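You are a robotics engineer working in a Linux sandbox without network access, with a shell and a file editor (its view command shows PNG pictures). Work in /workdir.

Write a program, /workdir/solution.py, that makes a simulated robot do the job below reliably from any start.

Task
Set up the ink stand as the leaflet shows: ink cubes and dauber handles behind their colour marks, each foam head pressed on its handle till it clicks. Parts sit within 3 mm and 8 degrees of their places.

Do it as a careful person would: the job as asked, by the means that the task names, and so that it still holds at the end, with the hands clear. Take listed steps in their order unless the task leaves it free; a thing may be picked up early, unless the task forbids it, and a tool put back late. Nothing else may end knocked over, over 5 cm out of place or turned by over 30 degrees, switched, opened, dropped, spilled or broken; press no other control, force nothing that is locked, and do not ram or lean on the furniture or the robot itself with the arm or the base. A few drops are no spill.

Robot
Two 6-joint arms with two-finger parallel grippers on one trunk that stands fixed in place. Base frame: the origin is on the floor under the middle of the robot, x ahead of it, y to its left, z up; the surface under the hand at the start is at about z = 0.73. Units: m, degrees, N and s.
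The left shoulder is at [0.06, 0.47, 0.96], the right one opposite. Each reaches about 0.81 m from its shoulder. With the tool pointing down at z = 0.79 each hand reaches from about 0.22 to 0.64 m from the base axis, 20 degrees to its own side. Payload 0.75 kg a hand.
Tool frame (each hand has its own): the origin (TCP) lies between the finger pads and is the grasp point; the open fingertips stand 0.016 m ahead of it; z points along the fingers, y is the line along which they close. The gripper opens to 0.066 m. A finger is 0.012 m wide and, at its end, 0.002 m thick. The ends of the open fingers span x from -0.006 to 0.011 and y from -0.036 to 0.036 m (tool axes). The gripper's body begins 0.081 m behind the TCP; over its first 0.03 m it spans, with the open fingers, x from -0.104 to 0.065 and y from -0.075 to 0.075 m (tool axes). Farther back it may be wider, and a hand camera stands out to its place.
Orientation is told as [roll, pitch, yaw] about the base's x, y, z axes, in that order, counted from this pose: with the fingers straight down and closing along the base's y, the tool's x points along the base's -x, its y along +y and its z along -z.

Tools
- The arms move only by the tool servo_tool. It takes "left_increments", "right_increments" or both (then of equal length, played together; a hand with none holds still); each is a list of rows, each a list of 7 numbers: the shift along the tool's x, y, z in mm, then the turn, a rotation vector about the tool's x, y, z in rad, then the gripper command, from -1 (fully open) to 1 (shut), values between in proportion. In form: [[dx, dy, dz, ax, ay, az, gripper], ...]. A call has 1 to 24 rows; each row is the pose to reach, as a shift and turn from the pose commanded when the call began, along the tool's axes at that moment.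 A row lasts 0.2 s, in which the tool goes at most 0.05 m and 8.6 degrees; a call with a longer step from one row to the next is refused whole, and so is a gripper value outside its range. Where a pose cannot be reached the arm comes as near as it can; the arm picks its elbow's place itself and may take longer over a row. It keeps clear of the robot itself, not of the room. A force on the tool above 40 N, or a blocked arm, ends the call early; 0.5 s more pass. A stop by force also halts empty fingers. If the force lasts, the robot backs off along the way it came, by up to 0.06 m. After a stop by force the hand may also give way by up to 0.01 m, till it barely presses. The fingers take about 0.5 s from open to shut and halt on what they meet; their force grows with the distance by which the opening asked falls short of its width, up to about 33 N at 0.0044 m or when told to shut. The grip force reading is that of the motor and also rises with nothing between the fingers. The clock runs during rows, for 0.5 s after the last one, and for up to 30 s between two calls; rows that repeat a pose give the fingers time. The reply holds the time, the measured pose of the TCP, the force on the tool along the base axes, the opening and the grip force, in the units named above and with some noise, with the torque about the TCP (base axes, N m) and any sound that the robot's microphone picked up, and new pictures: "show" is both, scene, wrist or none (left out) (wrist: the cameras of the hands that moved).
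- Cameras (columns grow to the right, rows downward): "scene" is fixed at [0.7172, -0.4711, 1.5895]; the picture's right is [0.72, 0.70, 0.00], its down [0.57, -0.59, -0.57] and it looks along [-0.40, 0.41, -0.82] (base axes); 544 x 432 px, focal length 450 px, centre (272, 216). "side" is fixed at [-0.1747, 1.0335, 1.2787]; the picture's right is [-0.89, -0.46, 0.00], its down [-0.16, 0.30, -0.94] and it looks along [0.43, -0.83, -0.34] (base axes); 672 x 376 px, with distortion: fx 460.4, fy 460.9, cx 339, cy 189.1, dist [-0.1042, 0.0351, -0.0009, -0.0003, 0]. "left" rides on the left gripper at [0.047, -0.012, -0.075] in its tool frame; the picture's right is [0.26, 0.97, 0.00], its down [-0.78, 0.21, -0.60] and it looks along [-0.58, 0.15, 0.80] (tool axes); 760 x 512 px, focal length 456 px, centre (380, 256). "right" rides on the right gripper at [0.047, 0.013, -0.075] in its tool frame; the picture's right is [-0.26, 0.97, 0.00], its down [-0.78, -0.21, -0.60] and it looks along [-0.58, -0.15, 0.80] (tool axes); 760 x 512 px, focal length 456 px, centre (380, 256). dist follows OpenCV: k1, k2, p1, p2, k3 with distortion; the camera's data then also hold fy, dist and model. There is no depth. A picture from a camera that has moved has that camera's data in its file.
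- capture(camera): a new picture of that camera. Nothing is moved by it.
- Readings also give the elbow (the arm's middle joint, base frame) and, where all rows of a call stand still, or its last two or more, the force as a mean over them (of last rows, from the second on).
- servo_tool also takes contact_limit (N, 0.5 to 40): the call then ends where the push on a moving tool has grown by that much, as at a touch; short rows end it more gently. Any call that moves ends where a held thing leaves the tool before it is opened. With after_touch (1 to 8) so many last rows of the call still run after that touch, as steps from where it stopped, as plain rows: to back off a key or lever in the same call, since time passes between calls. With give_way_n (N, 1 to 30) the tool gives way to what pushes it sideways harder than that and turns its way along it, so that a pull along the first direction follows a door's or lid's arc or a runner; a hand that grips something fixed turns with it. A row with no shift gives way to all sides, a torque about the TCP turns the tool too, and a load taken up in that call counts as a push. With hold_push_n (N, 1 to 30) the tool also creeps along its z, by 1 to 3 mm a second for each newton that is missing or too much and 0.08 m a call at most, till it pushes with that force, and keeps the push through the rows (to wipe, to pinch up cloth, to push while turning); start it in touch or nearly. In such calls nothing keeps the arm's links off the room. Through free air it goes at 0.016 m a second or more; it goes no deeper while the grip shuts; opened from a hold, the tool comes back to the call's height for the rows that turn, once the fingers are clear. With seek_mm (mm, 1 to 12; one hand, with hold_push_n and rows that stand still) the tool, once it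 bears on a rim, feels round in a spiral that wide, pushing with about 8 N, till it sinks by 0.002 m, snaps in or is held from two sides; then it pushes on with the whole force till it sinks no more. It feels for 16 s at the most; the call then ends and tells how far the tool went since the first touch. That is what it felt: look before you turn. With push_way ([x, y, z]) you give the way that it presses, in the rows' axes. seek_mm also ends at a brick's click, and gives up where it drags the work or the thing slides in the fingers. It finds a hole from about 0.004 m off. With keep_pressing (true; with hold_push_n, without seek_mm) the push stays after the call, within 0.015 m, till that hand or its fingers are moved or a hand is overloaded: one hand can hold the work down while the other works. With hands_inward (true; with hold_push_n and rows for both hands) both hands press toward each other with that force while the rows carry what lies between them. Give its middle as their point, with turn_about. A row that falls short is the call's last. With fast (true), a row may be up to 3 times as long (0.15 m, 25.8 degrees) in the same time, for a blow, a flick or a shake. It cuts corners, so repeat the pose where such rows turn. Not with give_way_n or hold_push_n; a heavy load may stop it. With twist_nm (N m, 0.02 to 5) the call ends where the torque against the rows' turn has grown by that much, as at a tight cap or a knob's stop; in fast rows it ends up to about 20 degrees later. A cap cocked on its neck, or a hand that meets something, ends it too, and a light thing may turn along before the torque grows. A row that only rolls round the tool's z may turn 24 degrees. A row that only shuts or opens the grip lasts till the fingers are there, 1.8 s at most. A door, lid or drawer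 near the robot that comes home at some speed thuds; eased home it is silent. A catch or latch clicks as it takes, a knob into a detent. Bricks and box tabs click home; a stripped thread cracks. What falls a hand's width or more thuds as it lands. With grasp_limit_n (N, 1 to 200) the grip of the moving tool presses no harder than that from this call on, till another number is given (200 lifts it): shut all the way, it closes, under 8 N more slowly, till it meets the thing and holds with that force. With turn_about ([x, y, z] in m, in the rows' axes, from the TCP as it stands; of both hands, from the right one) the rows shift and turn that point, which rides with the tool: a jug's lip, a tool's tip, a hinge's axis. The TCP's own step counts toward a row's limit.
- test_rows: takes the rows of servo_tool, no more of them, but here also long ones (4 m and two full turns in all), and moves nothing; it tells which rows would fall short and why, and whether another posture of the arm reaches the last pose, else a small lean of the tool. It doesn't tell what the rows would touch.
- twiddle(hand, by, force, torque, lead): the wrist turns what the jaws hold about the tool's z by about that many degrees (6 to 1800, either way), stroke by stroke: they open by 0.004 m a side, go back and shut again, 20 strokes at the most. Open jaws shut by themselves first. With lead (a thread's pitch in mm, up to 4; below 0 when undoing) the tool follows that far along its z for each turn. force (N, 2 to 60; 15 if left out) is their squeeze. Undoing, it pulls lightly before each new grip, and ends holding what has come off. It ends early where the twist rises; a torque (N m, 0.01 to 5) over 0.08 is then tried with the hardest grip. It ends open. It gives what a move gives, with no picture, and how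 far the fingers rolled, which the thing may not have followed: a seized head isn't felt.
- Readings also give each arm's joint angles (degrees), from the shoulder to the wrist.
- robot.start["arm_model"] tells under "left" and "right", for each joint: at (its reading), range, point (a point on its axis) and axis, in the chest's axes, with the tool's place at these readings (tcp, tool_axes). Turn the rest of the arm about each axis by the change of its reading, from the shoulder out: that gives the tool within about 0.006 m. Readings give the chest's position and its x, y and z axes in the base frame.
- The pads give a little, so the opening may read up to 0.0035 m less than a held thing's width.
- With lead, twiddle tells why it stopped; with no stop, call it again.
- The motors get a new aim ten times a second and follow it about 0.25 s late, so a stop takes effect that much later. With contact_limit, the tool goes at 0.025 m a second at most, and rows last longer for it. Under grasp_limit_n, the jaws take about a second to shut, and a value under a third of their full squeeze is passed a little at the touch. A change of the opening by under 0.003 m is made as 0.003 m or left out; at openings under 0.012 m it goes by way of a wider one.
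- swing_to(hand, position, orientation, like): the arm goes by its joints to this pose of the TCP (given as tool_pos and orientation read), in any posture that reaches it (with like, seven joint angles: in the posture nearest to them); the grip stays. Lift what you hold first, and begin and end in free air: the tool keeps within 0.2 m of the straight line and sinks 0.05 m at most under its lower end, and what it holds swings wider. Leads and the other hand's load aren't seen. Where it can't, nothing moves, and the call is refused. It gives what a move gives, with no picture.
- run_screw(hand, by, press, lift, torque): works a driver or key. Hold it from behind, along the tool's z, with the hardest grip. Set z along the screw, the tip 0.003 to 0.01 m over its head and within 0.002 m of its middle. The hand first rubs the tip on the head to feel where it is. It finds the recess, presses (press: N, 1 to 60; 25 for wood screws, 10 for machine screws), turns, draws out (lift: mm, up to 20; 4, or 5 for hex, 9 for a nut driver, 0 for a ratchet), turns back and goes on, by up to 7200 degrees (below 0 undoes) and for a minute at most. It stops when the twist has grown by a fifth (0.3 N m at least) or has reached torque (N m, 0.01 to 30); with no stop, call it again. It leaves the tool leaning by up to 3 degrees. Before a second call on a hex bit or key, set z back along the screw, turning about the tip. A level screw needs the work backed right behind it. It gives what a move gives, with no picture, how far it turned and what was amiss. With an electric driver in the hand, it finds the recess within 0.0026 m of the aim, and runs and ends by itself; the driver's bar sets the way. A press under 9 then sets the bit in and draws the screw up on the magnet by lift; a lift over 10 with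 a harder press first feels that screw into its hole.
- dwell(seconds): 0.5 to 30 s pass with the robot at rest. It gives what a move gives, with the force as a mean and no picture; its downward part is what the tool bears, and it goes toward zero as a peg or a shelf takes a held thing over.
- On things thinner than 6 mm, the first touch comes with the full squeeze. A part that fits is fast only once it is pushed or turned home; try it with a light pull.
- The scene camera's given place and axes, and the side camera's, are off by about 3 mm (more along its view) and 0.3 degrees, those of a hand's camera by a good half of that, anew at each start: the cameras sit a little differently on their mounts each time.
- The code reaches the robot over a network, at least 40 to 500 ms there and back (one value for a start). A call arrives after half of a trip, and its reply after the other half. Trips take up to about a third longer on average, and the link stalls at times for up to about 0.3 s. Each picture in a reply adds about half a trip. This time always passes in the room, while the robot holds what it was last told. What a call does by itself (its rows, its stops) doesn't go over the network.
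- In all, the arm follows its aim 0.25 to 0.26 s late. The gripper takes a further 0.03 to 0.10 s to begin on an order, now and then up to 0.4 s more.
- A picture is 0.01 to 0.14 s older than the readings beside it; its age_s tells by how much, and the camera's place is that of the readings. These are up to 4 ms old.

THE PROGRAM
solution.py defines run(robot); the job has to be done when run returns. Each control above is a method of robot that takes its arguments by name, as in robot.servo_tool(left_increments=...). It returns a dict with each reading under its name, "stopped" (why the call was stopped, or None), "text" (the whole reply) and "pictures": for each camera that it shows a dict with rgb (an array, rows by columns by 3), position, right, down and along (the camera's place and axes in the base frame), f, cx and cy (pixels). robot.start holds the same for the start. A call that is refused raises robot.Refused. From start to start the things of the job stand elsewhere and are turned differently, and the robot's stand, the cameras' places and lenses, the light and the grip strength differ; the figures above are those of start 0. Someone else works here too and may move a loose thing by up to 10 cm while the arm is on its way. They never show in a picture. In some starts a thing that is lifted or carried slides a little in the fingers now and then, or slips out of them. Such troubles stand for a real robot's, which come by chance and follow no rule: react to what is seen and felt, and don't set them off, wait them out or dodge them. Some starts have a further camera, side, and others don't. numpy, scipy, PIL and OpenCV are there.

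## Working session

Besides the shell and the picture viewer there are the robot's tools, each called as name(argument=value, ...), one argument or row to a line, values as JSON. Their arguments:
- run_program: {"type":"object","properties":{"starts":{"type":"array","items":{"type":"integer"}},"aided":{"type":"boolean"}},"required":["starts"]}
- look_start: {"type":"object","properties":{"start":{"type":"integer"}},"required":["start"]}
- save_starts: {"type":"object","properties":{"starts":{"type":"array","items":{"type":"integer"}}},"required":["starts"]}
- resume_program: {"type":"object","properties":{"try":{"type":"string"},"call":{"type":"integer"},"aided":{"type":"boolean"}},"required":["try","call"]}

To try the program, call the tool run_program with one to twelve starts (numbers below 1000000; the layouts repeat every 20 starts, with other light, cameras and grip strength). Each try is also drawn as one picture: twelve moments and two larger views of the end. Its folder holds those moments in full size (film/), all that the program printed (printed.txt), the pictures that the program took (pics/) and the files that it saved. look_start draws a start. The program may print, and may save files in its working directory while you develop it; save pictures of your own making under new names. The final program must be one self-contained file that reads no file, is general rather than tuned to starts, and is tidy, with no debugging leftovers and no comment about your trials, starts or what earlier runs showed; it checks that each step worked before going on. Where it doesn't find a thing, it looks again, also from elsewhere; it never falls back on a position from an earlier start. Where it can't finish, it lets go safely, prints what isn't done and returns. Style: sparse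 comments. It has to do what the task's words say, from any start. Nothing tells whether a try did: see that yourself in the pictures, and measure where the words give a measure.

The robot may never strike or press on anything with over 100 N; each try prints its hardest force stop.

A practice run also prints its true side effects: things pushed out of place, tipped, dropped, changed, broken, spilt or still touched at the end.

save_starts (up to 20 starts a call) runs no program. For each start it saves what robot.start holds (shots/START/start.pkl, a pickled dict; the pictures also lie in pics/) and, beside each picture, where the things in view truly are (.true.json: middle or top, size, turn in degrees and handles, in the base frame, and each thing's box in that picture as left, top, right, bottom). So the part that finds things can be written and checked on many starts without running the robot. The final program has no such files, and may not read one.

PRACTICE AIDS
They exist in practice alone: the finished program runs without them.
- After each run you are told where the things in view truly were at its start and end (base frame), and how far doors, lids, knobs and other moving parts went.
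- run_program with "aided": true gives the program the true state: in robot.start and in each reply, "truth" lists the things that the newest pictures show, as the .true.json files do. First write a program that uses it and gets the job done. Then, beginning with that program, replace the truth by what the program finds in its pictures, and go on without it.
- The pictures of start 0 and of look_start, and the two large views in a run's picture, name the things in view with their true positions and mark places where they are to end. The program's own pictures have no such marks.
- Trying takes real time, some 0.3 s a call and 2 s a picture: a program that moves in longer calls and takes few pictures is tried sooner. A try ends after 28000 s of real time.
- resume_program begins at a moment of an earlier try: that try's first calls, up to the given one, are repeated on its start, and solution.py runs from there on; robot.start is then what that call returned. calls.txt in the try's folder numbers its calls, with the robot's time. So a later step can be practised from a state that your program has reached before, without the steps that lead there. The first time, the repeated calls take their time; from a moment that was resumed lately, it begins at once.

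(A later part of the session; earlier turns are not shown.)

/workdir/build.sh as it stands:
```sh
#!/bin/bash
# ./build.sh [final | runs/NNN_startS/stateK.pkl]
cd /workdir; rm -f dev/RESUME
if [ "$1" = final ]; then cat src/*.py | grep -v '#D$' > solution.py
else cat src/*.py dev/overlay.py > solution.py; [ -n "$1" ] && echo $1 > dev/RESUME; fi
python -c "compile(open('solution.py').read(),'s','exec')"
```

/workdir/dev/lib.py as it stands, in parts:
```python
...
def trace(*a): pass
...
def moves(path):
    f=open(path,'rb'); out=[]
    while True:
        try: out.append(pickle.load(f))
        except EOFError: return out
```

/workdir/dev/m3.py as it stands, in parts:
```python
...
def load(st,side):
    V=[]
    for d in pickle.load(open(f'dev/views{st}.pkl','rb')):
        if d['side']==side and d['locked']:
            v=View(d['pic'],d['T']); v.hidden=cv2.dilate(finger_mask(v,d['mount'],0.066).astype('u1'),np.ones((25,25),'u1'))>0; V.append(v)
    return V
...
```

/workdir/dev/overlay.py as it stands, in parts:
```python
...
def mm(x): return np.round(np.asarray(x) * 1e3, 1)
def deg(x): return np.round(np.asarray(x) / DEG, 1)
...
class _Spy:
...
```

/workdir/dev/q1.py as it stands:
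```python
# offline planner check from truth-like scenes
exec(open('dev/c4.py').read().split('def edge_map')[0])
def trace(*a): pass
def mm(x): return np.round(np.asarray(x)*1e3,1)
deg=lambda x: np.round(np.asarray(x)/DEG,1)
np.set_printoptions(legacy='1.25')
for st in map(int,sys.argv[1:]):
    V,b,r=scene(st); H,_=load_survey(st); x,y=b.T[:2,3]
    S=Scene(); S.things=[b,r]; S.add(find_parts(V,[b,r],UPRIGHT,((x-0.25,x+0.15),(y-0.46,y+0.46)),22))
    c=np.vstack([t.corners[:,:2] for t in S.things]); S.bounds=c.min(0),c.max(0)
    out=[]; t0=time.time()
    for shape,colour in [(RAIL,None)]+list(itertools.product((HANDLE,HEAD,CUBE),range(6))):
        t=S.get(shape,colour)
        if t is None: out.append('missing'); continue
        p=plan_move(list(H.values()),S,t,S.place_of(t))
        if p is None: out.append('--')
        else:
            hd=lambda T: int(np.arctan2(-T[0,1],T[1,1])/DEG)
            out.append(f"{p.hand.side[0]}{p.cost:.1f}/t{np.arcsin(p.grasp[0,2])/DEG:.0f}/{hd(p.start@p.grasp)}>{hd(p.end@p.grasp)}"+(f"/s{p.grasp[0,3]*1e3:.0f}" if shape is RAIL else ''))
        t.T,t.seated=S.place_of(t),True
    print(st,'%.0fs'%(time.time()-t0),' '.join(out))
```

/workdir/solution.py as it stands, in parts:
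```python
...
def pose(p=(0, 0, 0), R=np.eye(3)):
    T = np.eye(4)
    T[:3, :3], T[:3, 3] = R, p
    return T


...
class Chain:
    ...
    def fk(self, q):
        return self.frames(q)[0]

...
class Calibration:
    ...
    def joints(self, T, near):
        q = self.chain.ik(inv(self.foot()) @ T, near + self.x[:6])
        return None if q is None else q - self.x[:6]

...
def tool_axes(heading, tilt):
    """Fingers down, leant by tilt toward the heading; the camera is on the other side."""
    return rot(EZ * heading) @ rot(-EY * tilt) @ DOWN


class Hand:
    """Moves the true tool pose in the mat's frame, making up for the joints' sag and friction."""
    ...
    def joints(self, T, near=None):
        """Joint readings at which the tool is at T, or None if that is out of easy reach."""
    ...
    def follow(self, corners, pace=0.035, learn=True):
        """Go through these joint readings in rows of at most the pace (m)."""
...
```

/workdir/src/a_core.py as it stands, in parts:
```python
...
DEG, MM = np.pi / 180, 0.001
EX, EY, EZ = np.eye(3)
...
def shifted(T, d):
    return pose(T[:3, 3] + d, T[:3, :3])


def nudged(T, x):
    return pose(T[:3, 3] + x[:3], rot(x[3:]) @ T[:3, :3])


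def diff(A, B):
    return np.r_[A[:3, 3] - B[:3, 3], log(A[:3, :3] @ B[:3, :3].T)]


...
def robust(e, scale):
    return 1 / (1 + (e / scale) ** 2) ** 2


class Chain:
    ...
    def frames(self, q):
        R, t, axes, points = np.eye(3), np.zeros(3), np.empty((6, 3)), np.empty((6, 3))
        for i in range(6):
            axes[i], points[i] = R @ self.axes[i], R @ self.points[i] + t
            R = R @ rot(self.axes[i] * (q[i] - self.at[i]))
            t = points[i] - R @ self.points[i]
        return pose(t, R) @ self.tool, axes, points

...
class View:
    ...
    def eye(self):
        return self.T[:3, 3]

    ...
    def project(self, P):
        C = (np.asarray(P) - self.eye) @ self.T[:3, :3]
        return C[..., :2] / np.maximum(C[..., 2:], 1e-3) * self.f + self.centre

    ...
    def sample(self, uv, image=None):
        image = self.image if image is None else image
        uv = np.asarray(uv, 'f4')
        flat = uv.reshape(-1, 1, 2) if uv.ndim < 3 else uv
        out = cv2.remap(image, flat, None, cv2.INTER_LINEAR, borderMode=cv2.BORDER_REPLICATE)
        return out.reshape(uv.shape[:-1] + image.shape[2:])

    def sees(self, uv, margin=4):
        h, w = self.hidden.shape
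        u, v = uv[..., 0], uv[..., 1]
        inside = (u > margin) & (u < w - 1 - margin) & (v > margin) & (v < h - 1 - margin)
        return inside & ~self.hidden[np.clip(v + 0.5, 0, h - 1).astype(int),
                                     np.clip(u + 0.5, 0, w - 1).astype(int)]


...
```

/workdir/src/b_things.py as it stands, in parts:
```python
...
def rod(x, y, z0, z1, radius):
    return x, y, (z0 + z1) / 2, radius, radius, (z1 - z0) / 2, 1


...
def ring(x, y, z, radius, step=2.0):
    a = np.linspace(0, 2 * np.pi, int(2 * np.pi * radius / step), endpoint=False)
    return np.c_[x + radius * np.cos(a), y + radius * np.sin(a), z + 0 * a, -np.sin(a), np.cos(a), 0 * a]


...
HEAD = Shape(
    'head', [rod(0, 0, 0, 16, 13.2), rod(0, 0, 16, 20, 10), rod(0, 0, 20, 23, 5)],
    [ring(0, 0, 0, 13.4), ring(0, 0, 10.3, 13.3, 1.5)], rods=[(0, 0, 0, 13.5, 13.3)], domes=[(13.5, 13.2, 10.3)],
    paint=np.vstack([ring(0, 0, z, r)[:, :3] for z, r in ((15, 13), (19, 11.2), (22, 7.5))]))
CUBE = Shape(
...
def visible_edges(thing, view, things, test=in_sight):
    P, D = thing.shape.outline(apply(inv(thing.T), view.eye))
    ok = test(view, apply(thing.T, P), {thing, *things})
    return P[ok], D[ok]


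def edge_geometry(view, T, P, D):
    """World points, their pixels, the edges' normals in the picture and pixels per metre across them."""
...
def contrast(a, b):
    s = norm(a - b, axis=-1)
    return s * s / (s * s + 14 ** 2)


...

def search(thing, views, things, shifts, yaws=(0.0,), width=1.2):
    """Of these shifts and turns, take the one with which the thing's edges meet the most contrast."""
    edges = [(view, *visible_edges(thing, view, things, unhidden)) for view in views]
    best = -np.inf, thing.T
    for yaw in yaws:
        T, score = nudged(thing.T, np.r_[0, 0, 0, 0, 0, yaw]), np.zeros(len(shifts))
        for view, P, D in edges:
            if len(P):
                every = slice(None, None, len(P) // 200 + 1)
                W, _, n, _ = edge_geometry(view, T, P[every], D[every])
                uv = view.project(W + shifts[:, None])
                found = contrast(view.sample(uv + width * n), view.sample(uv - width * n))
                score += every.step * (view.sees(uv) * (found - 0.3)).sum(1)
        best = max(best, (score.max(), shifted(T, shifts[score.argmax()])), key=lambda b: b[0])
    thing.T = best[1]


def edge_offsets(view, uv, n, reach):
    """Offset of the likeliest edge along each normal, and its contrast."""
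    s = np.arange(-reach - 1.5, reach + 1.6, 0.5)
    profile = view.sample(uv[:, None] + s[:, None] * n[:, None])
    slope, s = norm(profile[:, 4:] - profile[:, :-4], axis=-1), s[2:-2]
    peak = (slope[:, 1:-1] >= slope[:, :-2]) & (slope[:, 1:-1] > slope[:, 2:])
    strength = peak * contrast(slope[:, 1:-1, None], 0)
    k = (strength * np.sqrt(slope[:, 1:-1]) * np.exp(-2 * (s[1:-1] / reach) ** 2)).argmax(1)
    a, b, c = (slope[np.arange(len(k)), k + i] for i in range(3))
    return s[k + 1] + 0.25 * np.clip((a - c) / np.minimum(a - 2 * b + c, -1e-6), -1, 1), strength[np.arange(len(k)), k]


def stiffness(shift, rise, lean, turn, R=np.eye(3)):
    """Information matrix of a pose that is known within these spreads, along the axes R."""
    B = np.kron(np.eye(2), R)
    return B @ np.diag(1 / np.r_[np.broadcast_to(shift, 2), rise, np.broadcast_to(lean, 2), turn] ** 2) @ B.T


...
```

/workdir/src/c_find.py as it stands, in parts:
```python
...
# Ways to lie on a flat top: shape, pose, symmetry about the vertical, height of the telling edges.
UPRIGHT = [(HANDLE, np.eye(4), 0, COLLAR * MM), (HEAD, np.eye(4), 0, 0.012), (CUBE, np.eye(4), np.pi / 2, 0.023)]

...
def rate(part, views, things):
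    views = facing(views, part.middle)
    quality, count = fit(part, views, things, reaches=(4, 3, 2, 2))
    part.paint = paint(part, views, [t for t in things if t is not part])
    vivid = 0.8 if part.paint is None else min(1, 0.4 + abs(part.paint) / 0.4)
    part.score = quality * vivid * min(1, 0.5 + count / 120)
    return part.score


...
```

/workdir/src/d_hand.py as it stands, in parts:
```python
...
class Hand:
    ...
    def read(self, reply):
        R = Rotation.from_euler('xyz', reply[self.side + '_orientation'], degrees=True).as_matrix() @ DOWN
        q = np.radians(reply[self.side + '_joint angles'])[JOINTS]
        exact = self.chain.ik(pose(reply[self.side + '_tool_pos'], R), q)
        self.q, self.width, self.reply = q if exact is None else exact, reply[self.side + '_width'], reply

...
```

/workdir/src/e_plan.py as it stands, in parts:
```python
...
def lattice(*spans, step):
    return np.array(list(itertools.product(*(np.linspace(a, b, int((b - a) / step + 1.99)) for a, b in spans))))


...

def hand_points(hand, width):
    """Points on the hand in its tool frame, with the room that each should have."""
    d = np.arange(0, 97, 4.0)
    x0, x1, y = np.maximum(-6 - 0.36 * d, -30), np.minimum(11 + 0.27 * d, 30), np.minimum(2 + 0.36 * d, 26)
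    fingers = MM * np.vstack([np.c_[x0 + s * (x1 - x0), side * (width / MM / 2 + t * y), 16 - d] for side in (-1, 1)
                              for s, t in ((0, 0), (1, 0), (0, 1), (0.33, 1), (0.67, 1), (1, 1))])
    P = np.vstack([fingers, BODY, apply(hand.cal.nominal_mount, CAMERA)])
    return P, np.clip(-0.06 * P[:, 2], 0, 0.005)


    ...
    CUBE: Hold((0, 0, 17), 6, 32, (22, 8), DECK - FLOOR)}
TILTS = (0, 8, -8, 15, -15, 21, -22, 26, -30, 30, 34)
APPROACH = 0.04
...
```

View /workdir/v/a.png

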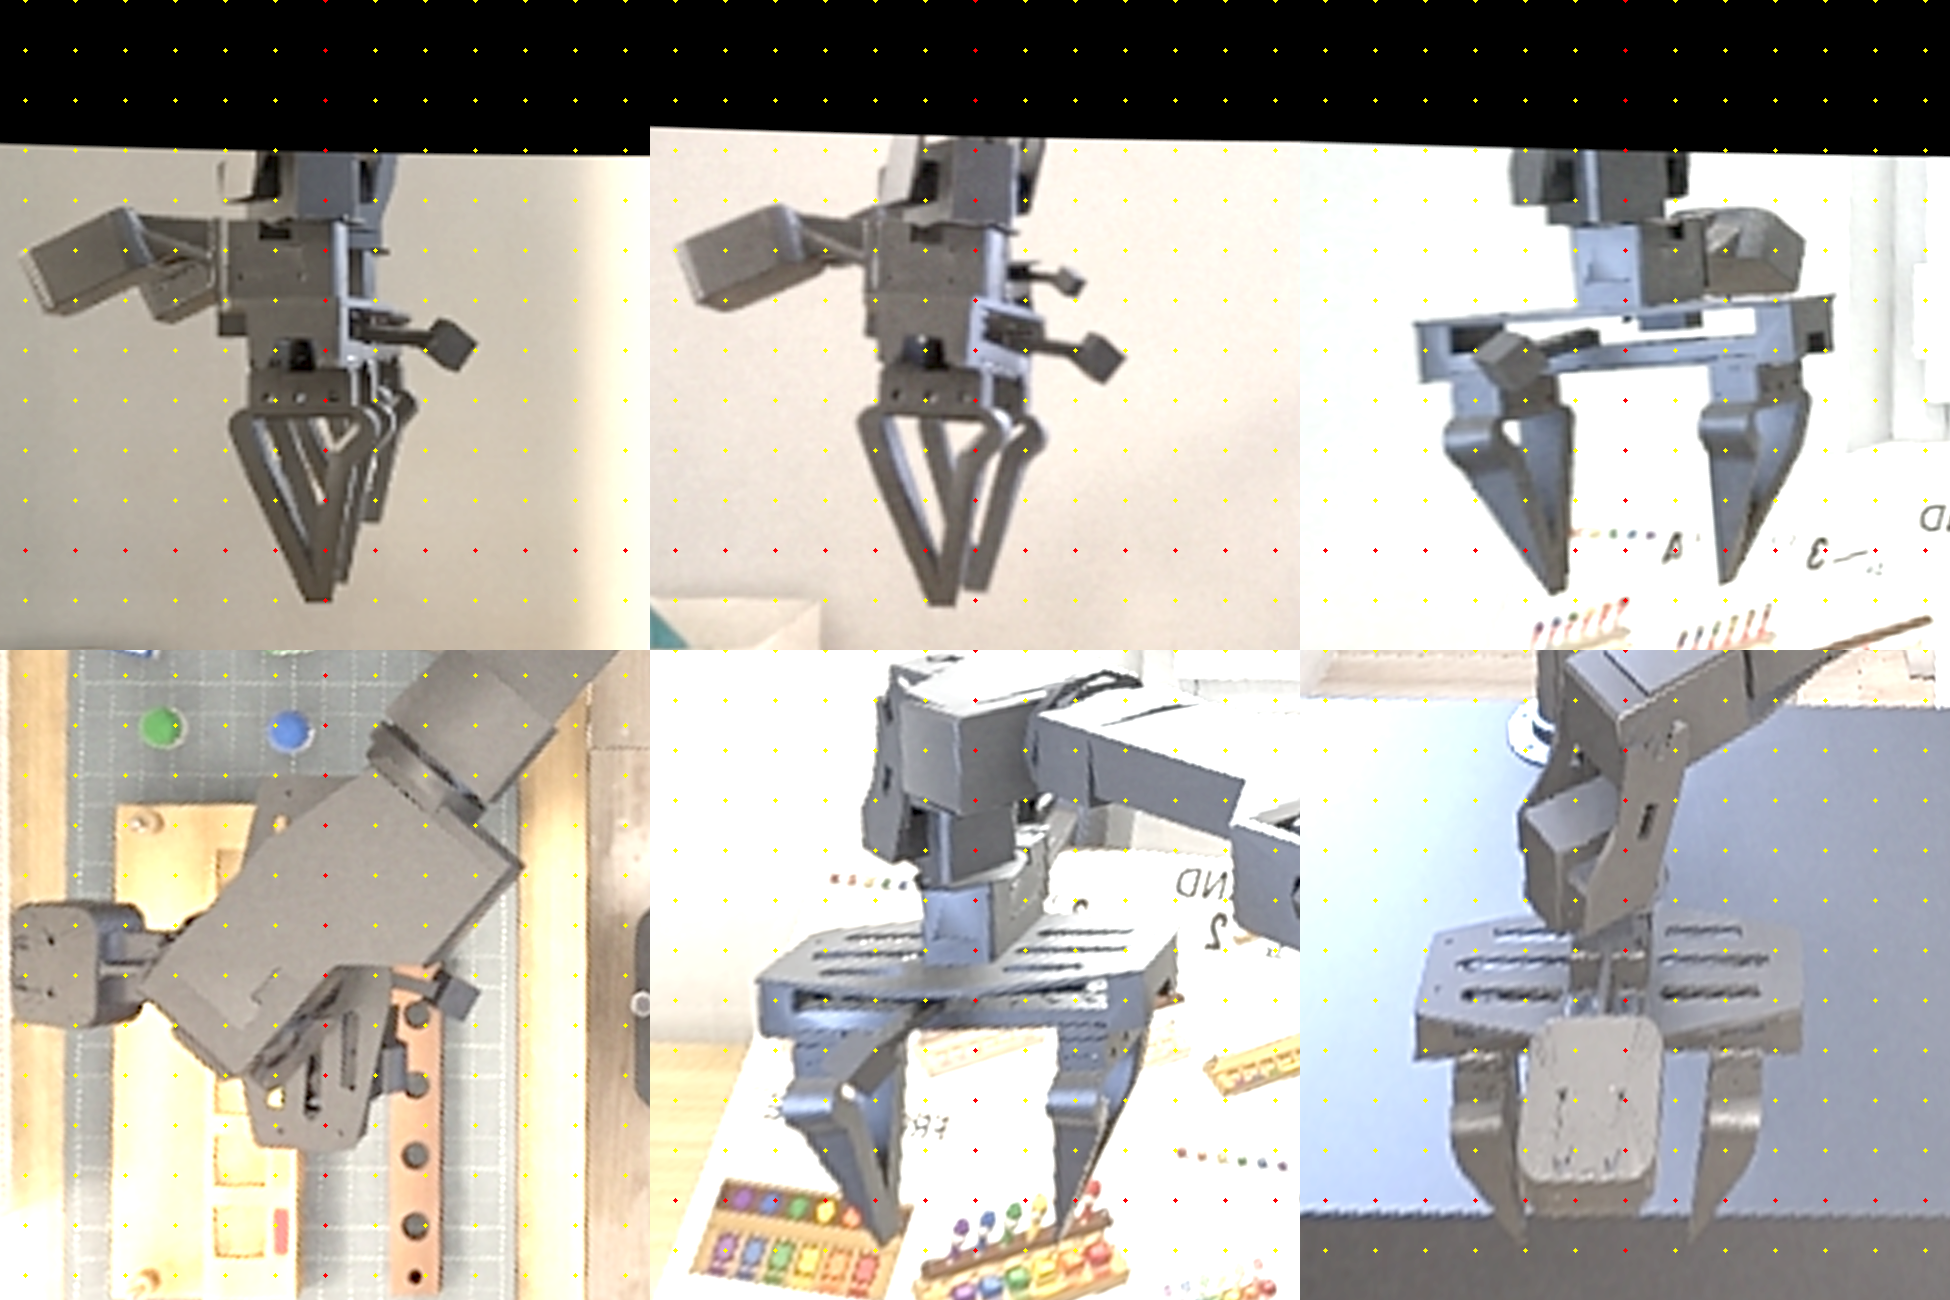

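```bash
cd /workdir && python - <<'EOF'
import re
def sub(path, old, new, count=1):
    s=open(path).read(); assert old in s, (path, old); open(path,'w').write(s.replace(old,new,count))
B='src/b_things.py'
sub(B,"[ring(0, 0, 0, 13.4), ring(0, 0, 10.3, 13.3, 1.5)], rods=[(0, 0, 0, 13.5, 13.3)], domes=[(13.5, 13.2, 10.3)],",
 "[ring(0, 0, 0, 13.65), ring(0, 0, 9, 13.1, 1.5)], rods=[(0, 0, 0, 9, 13.65)], domes=[(15, 13.2, 9.25)],")
sub(B,"[rod(0, 0, 0, 16, 13.2), rod(0, 0, 16, 20, 10), rod(0, 0, 20, 23, 5)]","[rod(0, 0, 0, 9, 13.3), rod(0, 0, 9, 17, 12.8), rod(0, 0, 17, 21, 9.8), rod(0, 0, 21, 23.5, 5)]")
sub(B,"((15, 13), (19, 11.2), (22, 7.5))","((15, 13.2), (19, 11.9), (22, 8.6))")
s=open(B).read()
a=s.index('def search('); b=s.index('def edge_offsets')
s=s[:a]+'''def search(thing, views, things, shifts, turns=(0.0,), width=1.2, axis=EZ):
    """Of these shifts and turns, take the one with which the thing's edges meet the most contrast."""
    edges = [(view, *visible_edges(thing, view, things, unhidden)) for view in views]
    best = -np.inf, thing.T
    for turn in turns:
        T, score = nudged(thing.T, np.r_[0, 0, 0, turn * axis]), np.zeros(len(shifts))
        for view, P, D in edges:
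            if len(P):
                every = slice(None, None, len(P) // 200 + 1)
                W, _, n, _ = edge_geometry(view, T, P[every], D[every])
                uv = view.project(W + shifts[:, None])
                found = contrast(view.sample(uv + width * n), view.sample(uv - width * n))
                score += every.step * (view.sees(uv) * (found - 0.3)).sum(1)
        best = max(best, (score.max(), shifted(T, shifts[score.argmax()])), key=lambda b: b[0])
    thing.T = best[1]


'''+s[b:]
a=s.index('def stiffness(')
s=s[:a]+'''def stiffness(shift, turn, R=np.eye(3), arm=np.zeros(3)):
    """Information matrix of a pose known within these spreads (mm, degrees), along the axes R, at the end of an arm."""
    A = np.kron(np.eye(2), R.T) @ np.block([[np.eye(3), np.cross(arm, np.eye(3))], [np.zeros((3, 3)), np.eye(3)]])
    spread = np.maximum(np.r_[np.broadcast_to(shift, 3) * MM, np.broadcast_to(turn, 3) * DEG], 1e-6)
    return A.T @ np.diag(spread ** -2) @ A


LEVEL = stiffness((20, 20, 0), (0, 0, 17))


def fit(thing, views, things, info=LEVEL, reach=0.0025):
    """Refine the thing's pose on the edges in the views; gives the share of edges found, and their number."""
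    prior = thing.T
    for k, share in enumerate((1, 0.7, 0.45, 0.25, 0.1, 0)):
        if k % 3 == 0:
            edges = [(view, *visible_edges(thing, view, things)) for view in views]
        rows = [np.zeros((0, 9))]
        for view, P, D in edges:
            if len(P):
                W, uv, n, gain = edge_geometry(view, thing.T, P, D)
                pixels = np.clip(np.round(share * reach * view.f / np.median(norm(W - view.eye, axis=1))), 2, 14)
                rows.append(np.c_[gain, np.cross(W - thing.T[:3, 3], gain),
                                  np.transpose(edge_offsets(view, uv, n, pixels)), np.full(len(W), pixels)])
        rows = np.vstack(rows)
        J, (e, strength, pixels), x = rows[:, :6], rows[:, 6:].T, np.zeros(6)
        for _ in range(3):
            Jw = J * (strength * robust(e - J @ x, 0.7 * pixels))[:, None]
            x = np.linalg.solve(Jw.T @ J + info, Jw.T @ e + info @ diff(prior, thing.T))
        thing.T = nudged(thing.T, x)
    return np.sum(strength * robust(e - J @ x, 2.0)) / max(len(e), 1), len(e)
'''
open(B,'w').write(s)
sub('src/c_find.py',"fit(part, views, things, reaches=(4, 3, 2, 2))","fit(part, views, things)")
E='src/e_plan.py'
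s=open(E).read()
a=s.index('BODY = '); b=s.index('def hand_points')
s=s[:a]+'''# The gripper's body is a cross: the finger rail, a block ahead of it and the camera's stalk behind.
BODY = MM * np.vstack([lattice((-32, 32), (-75, 75), (-79, -79), step=10),
                       lattice((-112, 60), (-26, 26), (-86, -86), step=10),
                       lattice((-120, 45), (-45, 45), (-115, -115), step=22)])
CAMERA = MM * lattice((-12, 12), (-12, 12), (-20, 0), step=11)


'''+s[b:]
s=s.replace("TILTS = (0, 8, -8, 15, -15, 21, -22, 26, -30, 30, 34)","TILTS = (0, 8, -8, 15, -15, 21, -22, 26, -30, 30, 34, 38)")
open(E,'w').write(s)
EOF
python - <<'EOF'
import numpy as np
# check the arm convention: shift at the arm's end = shift + w x arm
arm=np.array([1.,2,3]); w=np.array([.3,-.2,.5]); print(np.cross(arm,np.eye(3))@w, np.cross(w,arm))
EOF
cd /workdir; cat dev/c2.py; time python dev/q1.py 3 1 4 0 9; python dev/c2.py 0 3 14
```

```text
[-1.6 -0.4  0.8] [-1.6 -0.4  0.8]
exec(open('dev/c4.py').read().split('def edge_map')[0])
np.set_printoptions(legacy='1.25')
for st in map(int,sys.argv[1:]):
    V,b,r=scene(st); t0=time.time()
    x,y=b.T[:2,3]
    F=find_parts(V,[b,r],UPRIGHT,((x-0.25,x+0.15),(y-0.46,y+0.46)),22)
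    print(st,len(F),'t %.1f'%(time.time()-t0))
    for sh in (HANDLE,HEAD,CUBE):
        print('   ',sh.name,[(round(p.score,2),None if p.paint is None else (int(np.angle(p.paint)/DEG%360),round(abs(p.paint),2)),paint(p,V,F)[1]) for p in sorted(F,key=lambda p:np.angle(p.paint or 1)%6.283) if p.shape is sh])
3 2s r0.1/t0/90>94/s2 missing l1.7/t21/-44>-65 l0.6/t15/-46>-45 r0.0/t0/43>54 r0.2/t8/62>74 r1.1/t15/44>74 missing missing missing missing missing missing -- -- l14.2/t30/84>-85 r1.6/t8/7>4 r3.4/t15/77>94 r14.5/t30/-95>94
1 1s r4.5/t-30/-89>-90/s83 -- -- r3.0/t34/59>49 r1.9/t26/8>49 r1.2/t21/23>49 r0.7/t15/26>49 missing missing missing missing missing missing -- -- -- r1.8/t8/7>0 r1.6/t8/-12>0 r1.5/t0/-18>0
4 1s r0.4/t0/90>89/s-23 r2.2/t26/54>49 -- r0.7/t15/52>49 r0.2/t8/34>49 r0.1/t0/35>49 r0.1/t0/37>49 missing missing missing missing missing missing l3.6/t26/-114>-90 -- -- r1.4/t0/8>0 r1.6/t0/76>89 r1.4/t0/-5>0
0 1s r1.4/t15/66>89/s-26 l0.2/t8/-33>-30 l0.7/t15/-40>-70 l1.4/t21/-58>-70 r0.7/t15/20>49 r0.2/t8/35>49 r0.1/t0/33>49 missing missing missing missing missing missing l1.4/t0/6>0 l1.5/t0/-83>-90 l1.9/t8/-95>-90 r1.6/t0/8>0 r1.5/t0/76>89 r1.4/t0/-5>0
9 1s r0.1/t0/89>89/s2 missing l0.6/t15/-48>-50 l1.6/t21/-54>-70 r0.1/t0/24>49 r0.1/t0/33>49 r0.1/t0/42>49 missing missing missing missing missing missing l1.5/t0/6>0 l1.5/t0/-83>-90 l3.6/t-8/84>89 r1.4/t0/7>0 r1.5/t0/77>89 r1.4/t0/-5>0
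0 12 t 2.5
real	0m26.985s
user	0m25.355s
sys	0m0.868s
Traceback (most recent call last):
  File "/workdir/dev/c2.py", line 9, in <module>
    print('   ',sh.name,[(round(p.score,2),None if p.paint is None else (int(np.angle(p.paint)/DEG%360),round(abs(p.paint),2)),paint(p,V,F)[1]) for p in sorted(F,key=lambda p:np.angle(p.paint or 1)%6.283) if p.shape is sh])
                                                                                                                               ~~~~~~~~~~~~^^^
IndexError: invalid index to scalar variable.
```

```bash
cd /workdir && sed -i 's/\[rod(0, 0, 0, 9, 13.3), rod(0, 0, 9, 17, 12.8)/[rod(0, 0, 0, 8.7, 13.3), rod(0, 0, 8.7, 17, 12.9)/' src/b_things.py && sed -i 's/(HEAD, np.eye(4), 0, 0.012)/(HEAD, np.eye(4), 0, 0.011)/' src/c_find.py && sed -i 's/,paint(p,V,F)\[1\])/)/' dev/c2.py && python dev/c2.py 0 1 3 4 9 14 17 18
```

```text
0 18 t 3.0
    handle [(0.84, (26, 1.28)), (0.84, (56, 1.22)), (0.84, (79, 1.28)), (0.65, (153, 0.73)), (0.8, (240, 0.91)), (0.76, (315, 0.75))]
    head [(0.71, (28, 0.69)), (0.76, (47, 0.64)), (0.72, (76, 0.72)), (0.68, (141, 0.31)), (0.73, (255, 0.39)), (0.76, (316, 0.39))]
    cube [(0.84, (27, 0.85)), (0.75, (49, 0.8)), (0.77, (74, 0.77)), (0.84, (150, 0.62)), (0.82, (242, 0.78)), (0.85, (317, 0.69))]
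1 18 t 2.7
    handle [(0.85, (19, 1.08)), (0.81, (53, 1.14)), (0.83, (83, 1.1)), (0.79, (145, 0.57)), (0.73, (242, 0.92)), (0.75, (315, 0.69))]
    head [(0.63, (26, 0.74)), (0.71, (48, 0.73)), (0.71, (75, 0.71)), (0.58, (141, 0.3)), (0.64, (252, 0.41)), (0.71, (313, 0.31))]
    cube [(0.88, (21, 0.95)), (0.82, (58, 0.98)), (0.83, (78, 0.91)), (0.75, (155, 0.59)), (0.82, (241, 0.81)), (0.81, (315, 0.64))]
3 18 t 2.7
    handle [(0.58, None), (0.8, (56, 1.27)), (0.79, (79, 1.41)), (0.66, (154, 0.76)), (0.82, (241, 0.86)), (0.73, (316, 0.71))]
    head [(0.64, (27, 0.68)), (0.74, (47, 0.65)), (0.64, (74, 0.75)), (0.66, (140, 0.31)), (0.68, (255, 0.37)), (0.76, (319, 0.33))]
    cube [(0.81, (25, 1.18)), (0.76, (52, 0.96)), (0.78, (87, 0.52)), (0.87, (151, 0.58)), (0.85, (242, 0.8)), (0.87, (317, 0.68))]
4 18 t 2.7
    handle [(0.84, (25, 1.22)), (0.77, (55, 1.23)), (0.76, (78, 1.33)), (0.75, (147, 0.65)), (0.7, (242, 0.82)), (0.66, (318, 0.66))]
    head [(0.61, (27, 0.66)), (0.59, (47, 0.72)), (0.65, (75, 0.76)), (0.52, (141, 0.32)), (0.62, (256, 0.33)), (0.63, (318, 0.34))]
    cube [(0.84, (25, 0.93)), (0.75, (56, 0.77)), (0.8, (79, 0.78)), (0.72, (151, 0.59)), (0.73, (243, 0.75)), (0.8, (318, 0.7))]
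9 19 t 2.8
    handle [(0.69, None), (0.84, (54, 1.11)), (0.86, (79, 1.36)), (0.81, (148, 0.71)), (0.8, (237, 0.95)), (0.78, (321, 0.73))]
    head [(0.59, (27, 0.69)), (0.76, (46, 0.55)), (0.59, (66, 0.41)), (0.79, (73, 0.63)), (0.71, (139, 0.3)), (0.73, (254, 0.39)), (0.73, (319, 0.37))]
    cube [(0.88, (26, 1.14)), (0.8, (48, 0.82)), (0.76, (77, 1.17)), (0.88, (153, 0.68)), (0.9, (244, 0.75)), (0.82, (322, 0.76))]
14 18 t 3.0
    handle [(0.82, (24, 1.2)), (0.78, (55, 1.2)), (0.83, (80, 1.32)), (0.62, (150, 0.7)), (0.75, (241, 0.9)), (0.77, (316, 0.69))]
    head [(0.69, (27, 0.67)), (0.72, (48, 0.7)), (0.71, (75, 0.66)), (0.6, (140, 0.3)), (0.66, (255, 0.38)), (0.72, (316, 0.37))]
    cube [(0.83, (24, 1.06)), (0.74, (57, 0.67)), (0.75, (83, 0.63)), (0.83, (151, 0.59)), (0.79, (244, 0.71)), (0.78, (317, 0.66))]
17 18 t 2.6
    handle [(0.62, None), (0.84, (25, 1.11)), (0.81, (54, 1.15)), (0.83, (80, 1.21)), (0.72, (157, 0.73)), (0.79, (243, 0.89))]
    head [(0.62, (27, 0.75)), (0.73, (49, 0.56)), (0.72, (76, 0.62)), (0.66, (143, 0.3)), (0.71, (254, 0.41)), (0.76, (311, 0.34))]
    cube [(0.87, (26, 0.72)), (0.77, (54, 0.59)), (0.72, (80, 0.3)), (0.81, (148, 0.51)), (0.86, (241, 0.8)), (0.88, (317, 0.66))]
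18 18 t 3.0
    handle [(0.83, (27, 1.08)), (0.83, (53, 1.1)), (0.86, (79, 1.25)), (0.67, (156, 0.72)), (0.8, (239, 0.98)), (0.75, (314, 0.73))]
    head [(0.72, (27, 0.65)), (0.79, (44, 0.5)), (0.78, (74, 0.66)), (0.67, (143, 0.31)), (0.73, (255, 0.35)), (0.75, (318, 0.35))]
    cube [(0.84, (26, 0.86)), (0.75, (50, 0.91)), (0.53, (70, 0.54)), (0.89, (151, 0.6)), (0.86, (244, 0.78)), (0.81, (316, 0.52))]
```

```bash
cd /workdir && cat > dev/sync0.py <<'EOF'
def run(robot):
    robot = _Spy(robot)
    rng = np.random.default_rng(0)
    hands = [Hand(robot, s) for s in ('left', 'right')]
    for h in hands:
        q0, s = h.q, h.side
        for k in range(2):
            r = h.reply
            T = h.chain.fk(h.q)
            h.read(robot.swing_to(hand=s, position=list(r[s + '_tool_pos']), orientation=list(r[s + '_orientation']), like=list(r[s + '_joint angles'])))
            h.aim = q0
            trace(s, 'swing', deg(h.q - q0), mm(diff(h.chain.fk(h.q), T)[:3]), h.reply['stopped'], h.reply['clock'])
            q0 = h.q
        h.sag = np.array([0, 1.7, 0.5, 0, 0, 0]) * DEG
        h.follow([h.joints(pose((0.3, h.sign * 0.44, 0.27), tool_axes(-h.sign * 10 * DEG, 0)))])
    for h in hands:
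        for k in range(45):
            q = None
            while q is None:
                T = pose((rng.uniform(0.3, 0.52), h.sign * rng.uniform(0, 0.36), rng.uniform(0.15, 0.19)), tool_axes(h.sign * rng.uniform(-90, 20) * DEG, rng.uniform(-10, 25) * DEG))
                q = h.joints(T)
            h.follow([q])
            q = h.joints(shifted(T, EZ * rng.choice([-0.015, 0.015])), q)
            if q is not None: h.follow([q])
        h.follow([h.joints(pose((0.3, h.sign * 0.44, 0.27), tool_axes(-h.sign * 10 * DEG, 0)))])
EOF
./build.sh && cat dev/sync0.py >> solution.py
```

```text
(no output)
```

run_program(
  starts=[6,2],
)

```text
start 6: the program ran to its end; ended at 377 s after 188 calls; force stops 0; side effects: none; picture: runs/014_start6/film.png
truly, at the start (base frame, m): ink stand base middle [0.48, -0.02, 0.765], turned -90.0 degrees; dauber rail middle [0.345, -0.02, 0.745], turned -90.0 degrees; ink cube middle [0.329, 0.256, 0.75], turned -83.0 degrees; dauber handle middle [0.432, 0.188, 0.775], turned -90.0 degrees; ink cube middle [0.524, 0.319, 0.75], turned -83.0 degrees; dauber handle middle [0.53, 0.256, 0.775], turned -90.0 degrees; ink cube middle [0.339, 0.321, 0.75], turned -95.0 degrees; dauber handle middle [0.343, 0.189, 0.775], turned -90.0 degrees; ink cube middle [0.429, -0.298, 0.75], turned -82.0 degrees; dauber handle middle [0.521, -0.362, 0.775], turned -90.0 degrees; ink cube middle [0.531, -0.295, 0.75], turned -103.0 degrees; dauber handle middle [0.336, -0.292, 0.775], turned -90.0 degrees; ink cube middle [0.338, -0.359, 0.75], turned -95.0 degrees; dauber handle middle [0.429, -0.359, 0.775], turned -90.0 degrees; foam head middle [0.531, 0.187, 0.751], turned -90.0 degrees; foam head middle [0.424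, 0.255, 0.751], turned -90.0 degrees
truly, at the end (base frame, m): ink stand base middle [0.48, -0.02, 0.765], turned -90.0 degrees; dauber rail middle [0.345, -0.02, 0.745], turned -90.0 degrees; ink cube middle [0.329, 0.256, 0.75], turned -83.0 degrees; dauber handle middle [0.432, 0.188, 0.775], turned -90.0 degrees; ink cube middle [0.524, 0.319, 0.75], turned -83.0 degrees; dauber handle middle [0.53, 0.256, 0.775], turned -90.0 degrees; ink cube middle [0.339, 0.321, 0.75], turned -95.0 degrees; dauber handle middle [0.343, 0.189, 0.775], turned -90.0 degrees; ink cube middle [0.429, -0.298, 0.75], turned -82.0 degrees; dauber handle middle [0.521, -0.362, 0.775], turned -90.0 degrees; ink cube middle [0.531, -0.295, 0.75], turned -103.0 degrees; dauber handle middle [0.336, -0.292, 0.775], turned -90.0 degrees; ink cube middle [0.338, -0.359, 0.75], turned -95.0 degrees; dauber handle middle [0.429, -0.359, 0.775], turned -90.0 degrees; foam head middle [0.531, 0.187, 0.751], turned -90.0 degrees; foam head middle [0.424, 0.255, 0.751], turned -90.0 degrees

start 2: the program ran to its end; ended at 356 s after 187 calls; force stops 0; side effects: none; picture: runs/014_start2/film.png
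truly, at the start (base frame, m): ink stand base middle [0.425, -0.028, 0.765], turned -90.0 degrees; dauber rail middle [0.29, -0.028, 0.745], turned -90.0 degrees; ink cube middle [0.274, 0.248, 0.75], turned -83.0 degrees; dauber handle middle [0.378, 0.18, 0.775], turned -90.0 degrees; ink cube middle [0.47, 0.311, 0.75], turned -83.0 degrees; dauber handle middle [0.475, 0.248, 0.775], turned -90.0 degrees; ink cube middle [0.284, 0.313, 0.75], turned -95.0 degrees; dauber handle middle [0.288, 0.18, 0.775], turned -90.0 degrees; ink cube middle [0.374, -0.306, 0.75], turned -82.0 degrees; dauber handle middle [0.467, -0.37, 0.775], turned -90.0 degrees; ink cube middle [0.477, -0.303, 0.75], turned -103.0 degrees; dauber handle middle [0.281, -0.3, 0.775], turned -90.0 degrees; ink cube middle [0.283, -0.367, 0.75], turned -95.0 degrees; dauber handle middle [0.374, -0.367, 0.775], turned -90.0 degrees; foam head middle [0.476, 0.179, 0.751], turned -90.0 degrees; foam head middle [0.369, 0.247, 0.751], turned -90.0 degrees
truly, at the end (base frame, m): ink stand base middle [0.425, -0.028, 0.765], turned -90.0 degrees; dauber rail middle [0.29, -0.028, 0.745], turned -90.0 degrees; ink cube middle [0.274, 0.248, 0.75], turned -83.0 degrees; dauber handle middle [0.378, 0.18, 0.775], turned -90.0 degrees; ink cube middle [0.47, 0.311, 0.75], turned -83.0 degrees; dauber handle middle [0.475, 0.248, 0.775], turned -90.0 degrees; ink cube middle [0.284, 0.313, 0.75], turned -95.0 degrees; dauber handle middle [0.288, 0.18, 0.775], turned -90.0 degrees; ink cube middle [0.374, -0.306, 0.75], turned -82.0 degrees; dauber handle middle [0.467, -0.37, 0.775], turned -90.0 degrees; ink cube middle [0.477, -0.303, 0.75], turned -103.0 degrees; dauber handle middle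 [0.281, -0.3, 0.775], turned -90.0 degrees; ink cube middle [0.283, -0.367, 0.75], turned -95.0 degrees; dauber handle middle [0.374, -0.367, 0.775], turned -90.0 degrees; foam head middle [0.476, 0.179, 0.751], turned -90.0 degrees; foam head middle [0.369, 0.247, 0.751], turned -90.0 degrees
```

```bash
cd /workdir && cat runs/014*/trace.txt; cat > dev/p9.py <<'EOF'
exec(open('dev/lib.py').read())
for path in sys.argv[1:]:
  start=pickle.load(open('shots/%s/start.pkl'%path.split('start')[1].split('/')[0],'rb'))
  for side in ('left','right'):
    ch=Chain(start,side); M=[m for m in moves(path) if m[1]==side]
    G=[];D=[];E=[]
    for m in M:
        T,ax,pts=ch.frames(m[5]); c=T[:3,3]-0.1*T[:3,2]
        G.append(np.cross(ax,c-pts)[:,2]); D.append(m[3][-1]-m[2]); E.append(m[5]-m[4])
    G,D,E=map(np.array,(G,D,E)); print(path,side,len(M))
    for j in range(6):
        ok=np.abs(D[:,j])>0.6*DEG; s=np.sign(D[ok,j]); A=np.c_[np.ones(ok.sum()),G[ok,j],-s,-s*np.abs(G[ok,j])]
        if j in (0,5): A=A[:,[0,2]]
        if j in (3,4): A=A[:,:3]
        w=np.ones(len(A))
        for _ in range(5):
            b=np.linalg.lstsq(A*w[:,None],E[ok,j]/DEG*w,rcond=None)[0]; r=E[ok,j]/DEG-A@b; w=1/np.sqrt(1+(r/0.4)**2)
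        print('  j',j,ok.sum(),b,'mean %.2f res %.2f'%(E[ok,j].mean()/DEG,r.std()),'G',np.round([G[:,j].min(),G[:,j].max()],2))
EOF
python dev/p9.py runs/014*/moves.pkl
```

```text
   1    1 left swing [0.  0.3 0.1 0.1 0.  0. ] [-0.4 -0.  -2.6] None 1.1
   2    2 left swing [ 0.   0.3  0.2 -0.  -0.   0. ] [-0.2  0.2 -3.4] None 1.9
   4    4 right swing [0.  0.2 0.  0.1 0.  0. ] [-0.2  0.4 -1.8] None 5.9
   5    5 right swing [ 0.   0.2  0.1 -0.  -0.   0. ] [ 0.  0. -2.] None 6.7
   1    1 left swing [-0.   0.3  0.1  0.1 -0.  -0. ] [-0.2 -0.3 -2.5] None 1.2
   2    2 left swing [-0.   0.3  0.1  0.  -0.1 -0. ] [ 0.2 -0.4 -2.6] None 2.1
   4    4 right swing [-0.   0.2 -0.1 -0.   0.1 -0. ] [ 0.4  0.3 -1.2] None 6.3
   5    5 right swing [-0.   0.3  0.1  0.  -0.  -0. ] [ 0.1  0.2 -2.4] None 7.2
runs/014_start2/moves.pkl left 92
  j 0 46 [-0.018  0.124] mean -0.00 res 0.11 G [-0. -0.]
  j 1 86 [-0.179 -2.569  0.031  1.487] mean 1.04 res 0.15 G [-0.58 -0.24]
  j 2 91 [ 0.646  0.547  0.519 -0.136] mean 0.57 res 0.21 G [-0.32 -0.23]
  j 3 54 [-0.055 -7.961  0.08 ] mean -0.05 res 0.15 G [-0.03  0.02]
  j 4 90 [-0.022 -3.613  0.184] mean -0.03 res 0.20 G [-0.04  0.02]
  j 5 59 [-0.058  0.216] mean -0.08 res 0.20 G [-0.  0.]
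runs/014_start2/moves.pkl right 91
  j 0 46 [0.006 0.154] mean 0.01 res 0.13 G [0. 0.]
  j 1 77 [-0.36  -3.177  0.037  1.664] mean 1.07 res 0.24 G [-0.61 -0.24]
  j 2 90 [ 0.351 -0.033  0.351  0.353] mean 0.37 res 0.54 G [-0.32 -0.25]
  j 3 44 [ 0.003 -7.467  0.08 ] mean 0.01 res 0.16 G [-0.03  0.02]
  j 4 91 [ 0.091 -3.712  0.198] mean 0.12 res 0.33 G [-0.04  0.02]
  j 5 57 [-0.017  0.182] mean 0.02 res 0.23 G [-0.  0.]
runs/014_start6/moves.pkl left 92
  j 0 46 [0.006 0.125] mean 0.01 res 0.16 G [-0. -0.]
  j 1 86 [-0.01  -2.214  0.053  1.645] mean 1.07 res 0.18 G [-0.57 -0.25]
  j 2 89 [-0.904 -4.599  0.514 -0.361] mean 0.48 res 0.36 G [-0.32 -0.23]
  j 3 50 [ 0.076 -8.026  0.143] mean 0.02 res 0.14 G [-0.02  0.03]
  j 4 90 [ 0.086 -1.864  0.145] mean 0.07 res 0.29 G [-0.04  0.01]
  j 5 61 [0.033 0.217] mean -0.01 res 0.27 G [-0.  0.]
runs/014_start6/moves.pkl right 92
  j 0 46 [-0.006  0.101] mean -0.01 res 0.12 G [0. 0.]
  j 1 79 [-0.447 -3.245 -0.028  1.753] mean 1.00 res 0.25 G [-0.6  -0.24]
  j 2 92 [-1.213 -5.843  0.137  0.839] mean 0.48 res 0.41 G [-0.33 -0.25]
  j 3 45 [-0.01  -9.168  0.081] mean 0.01 res 0.14 G [-0.03  0.02]
  j 4 92 [0.077 4.319 0.168] mean 0.03 res 0.29 G [-0.04  0.01]
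  j 5 55 [-0.044  0.203] mean -0.03 res 0.19 G [-0.  0.]
```

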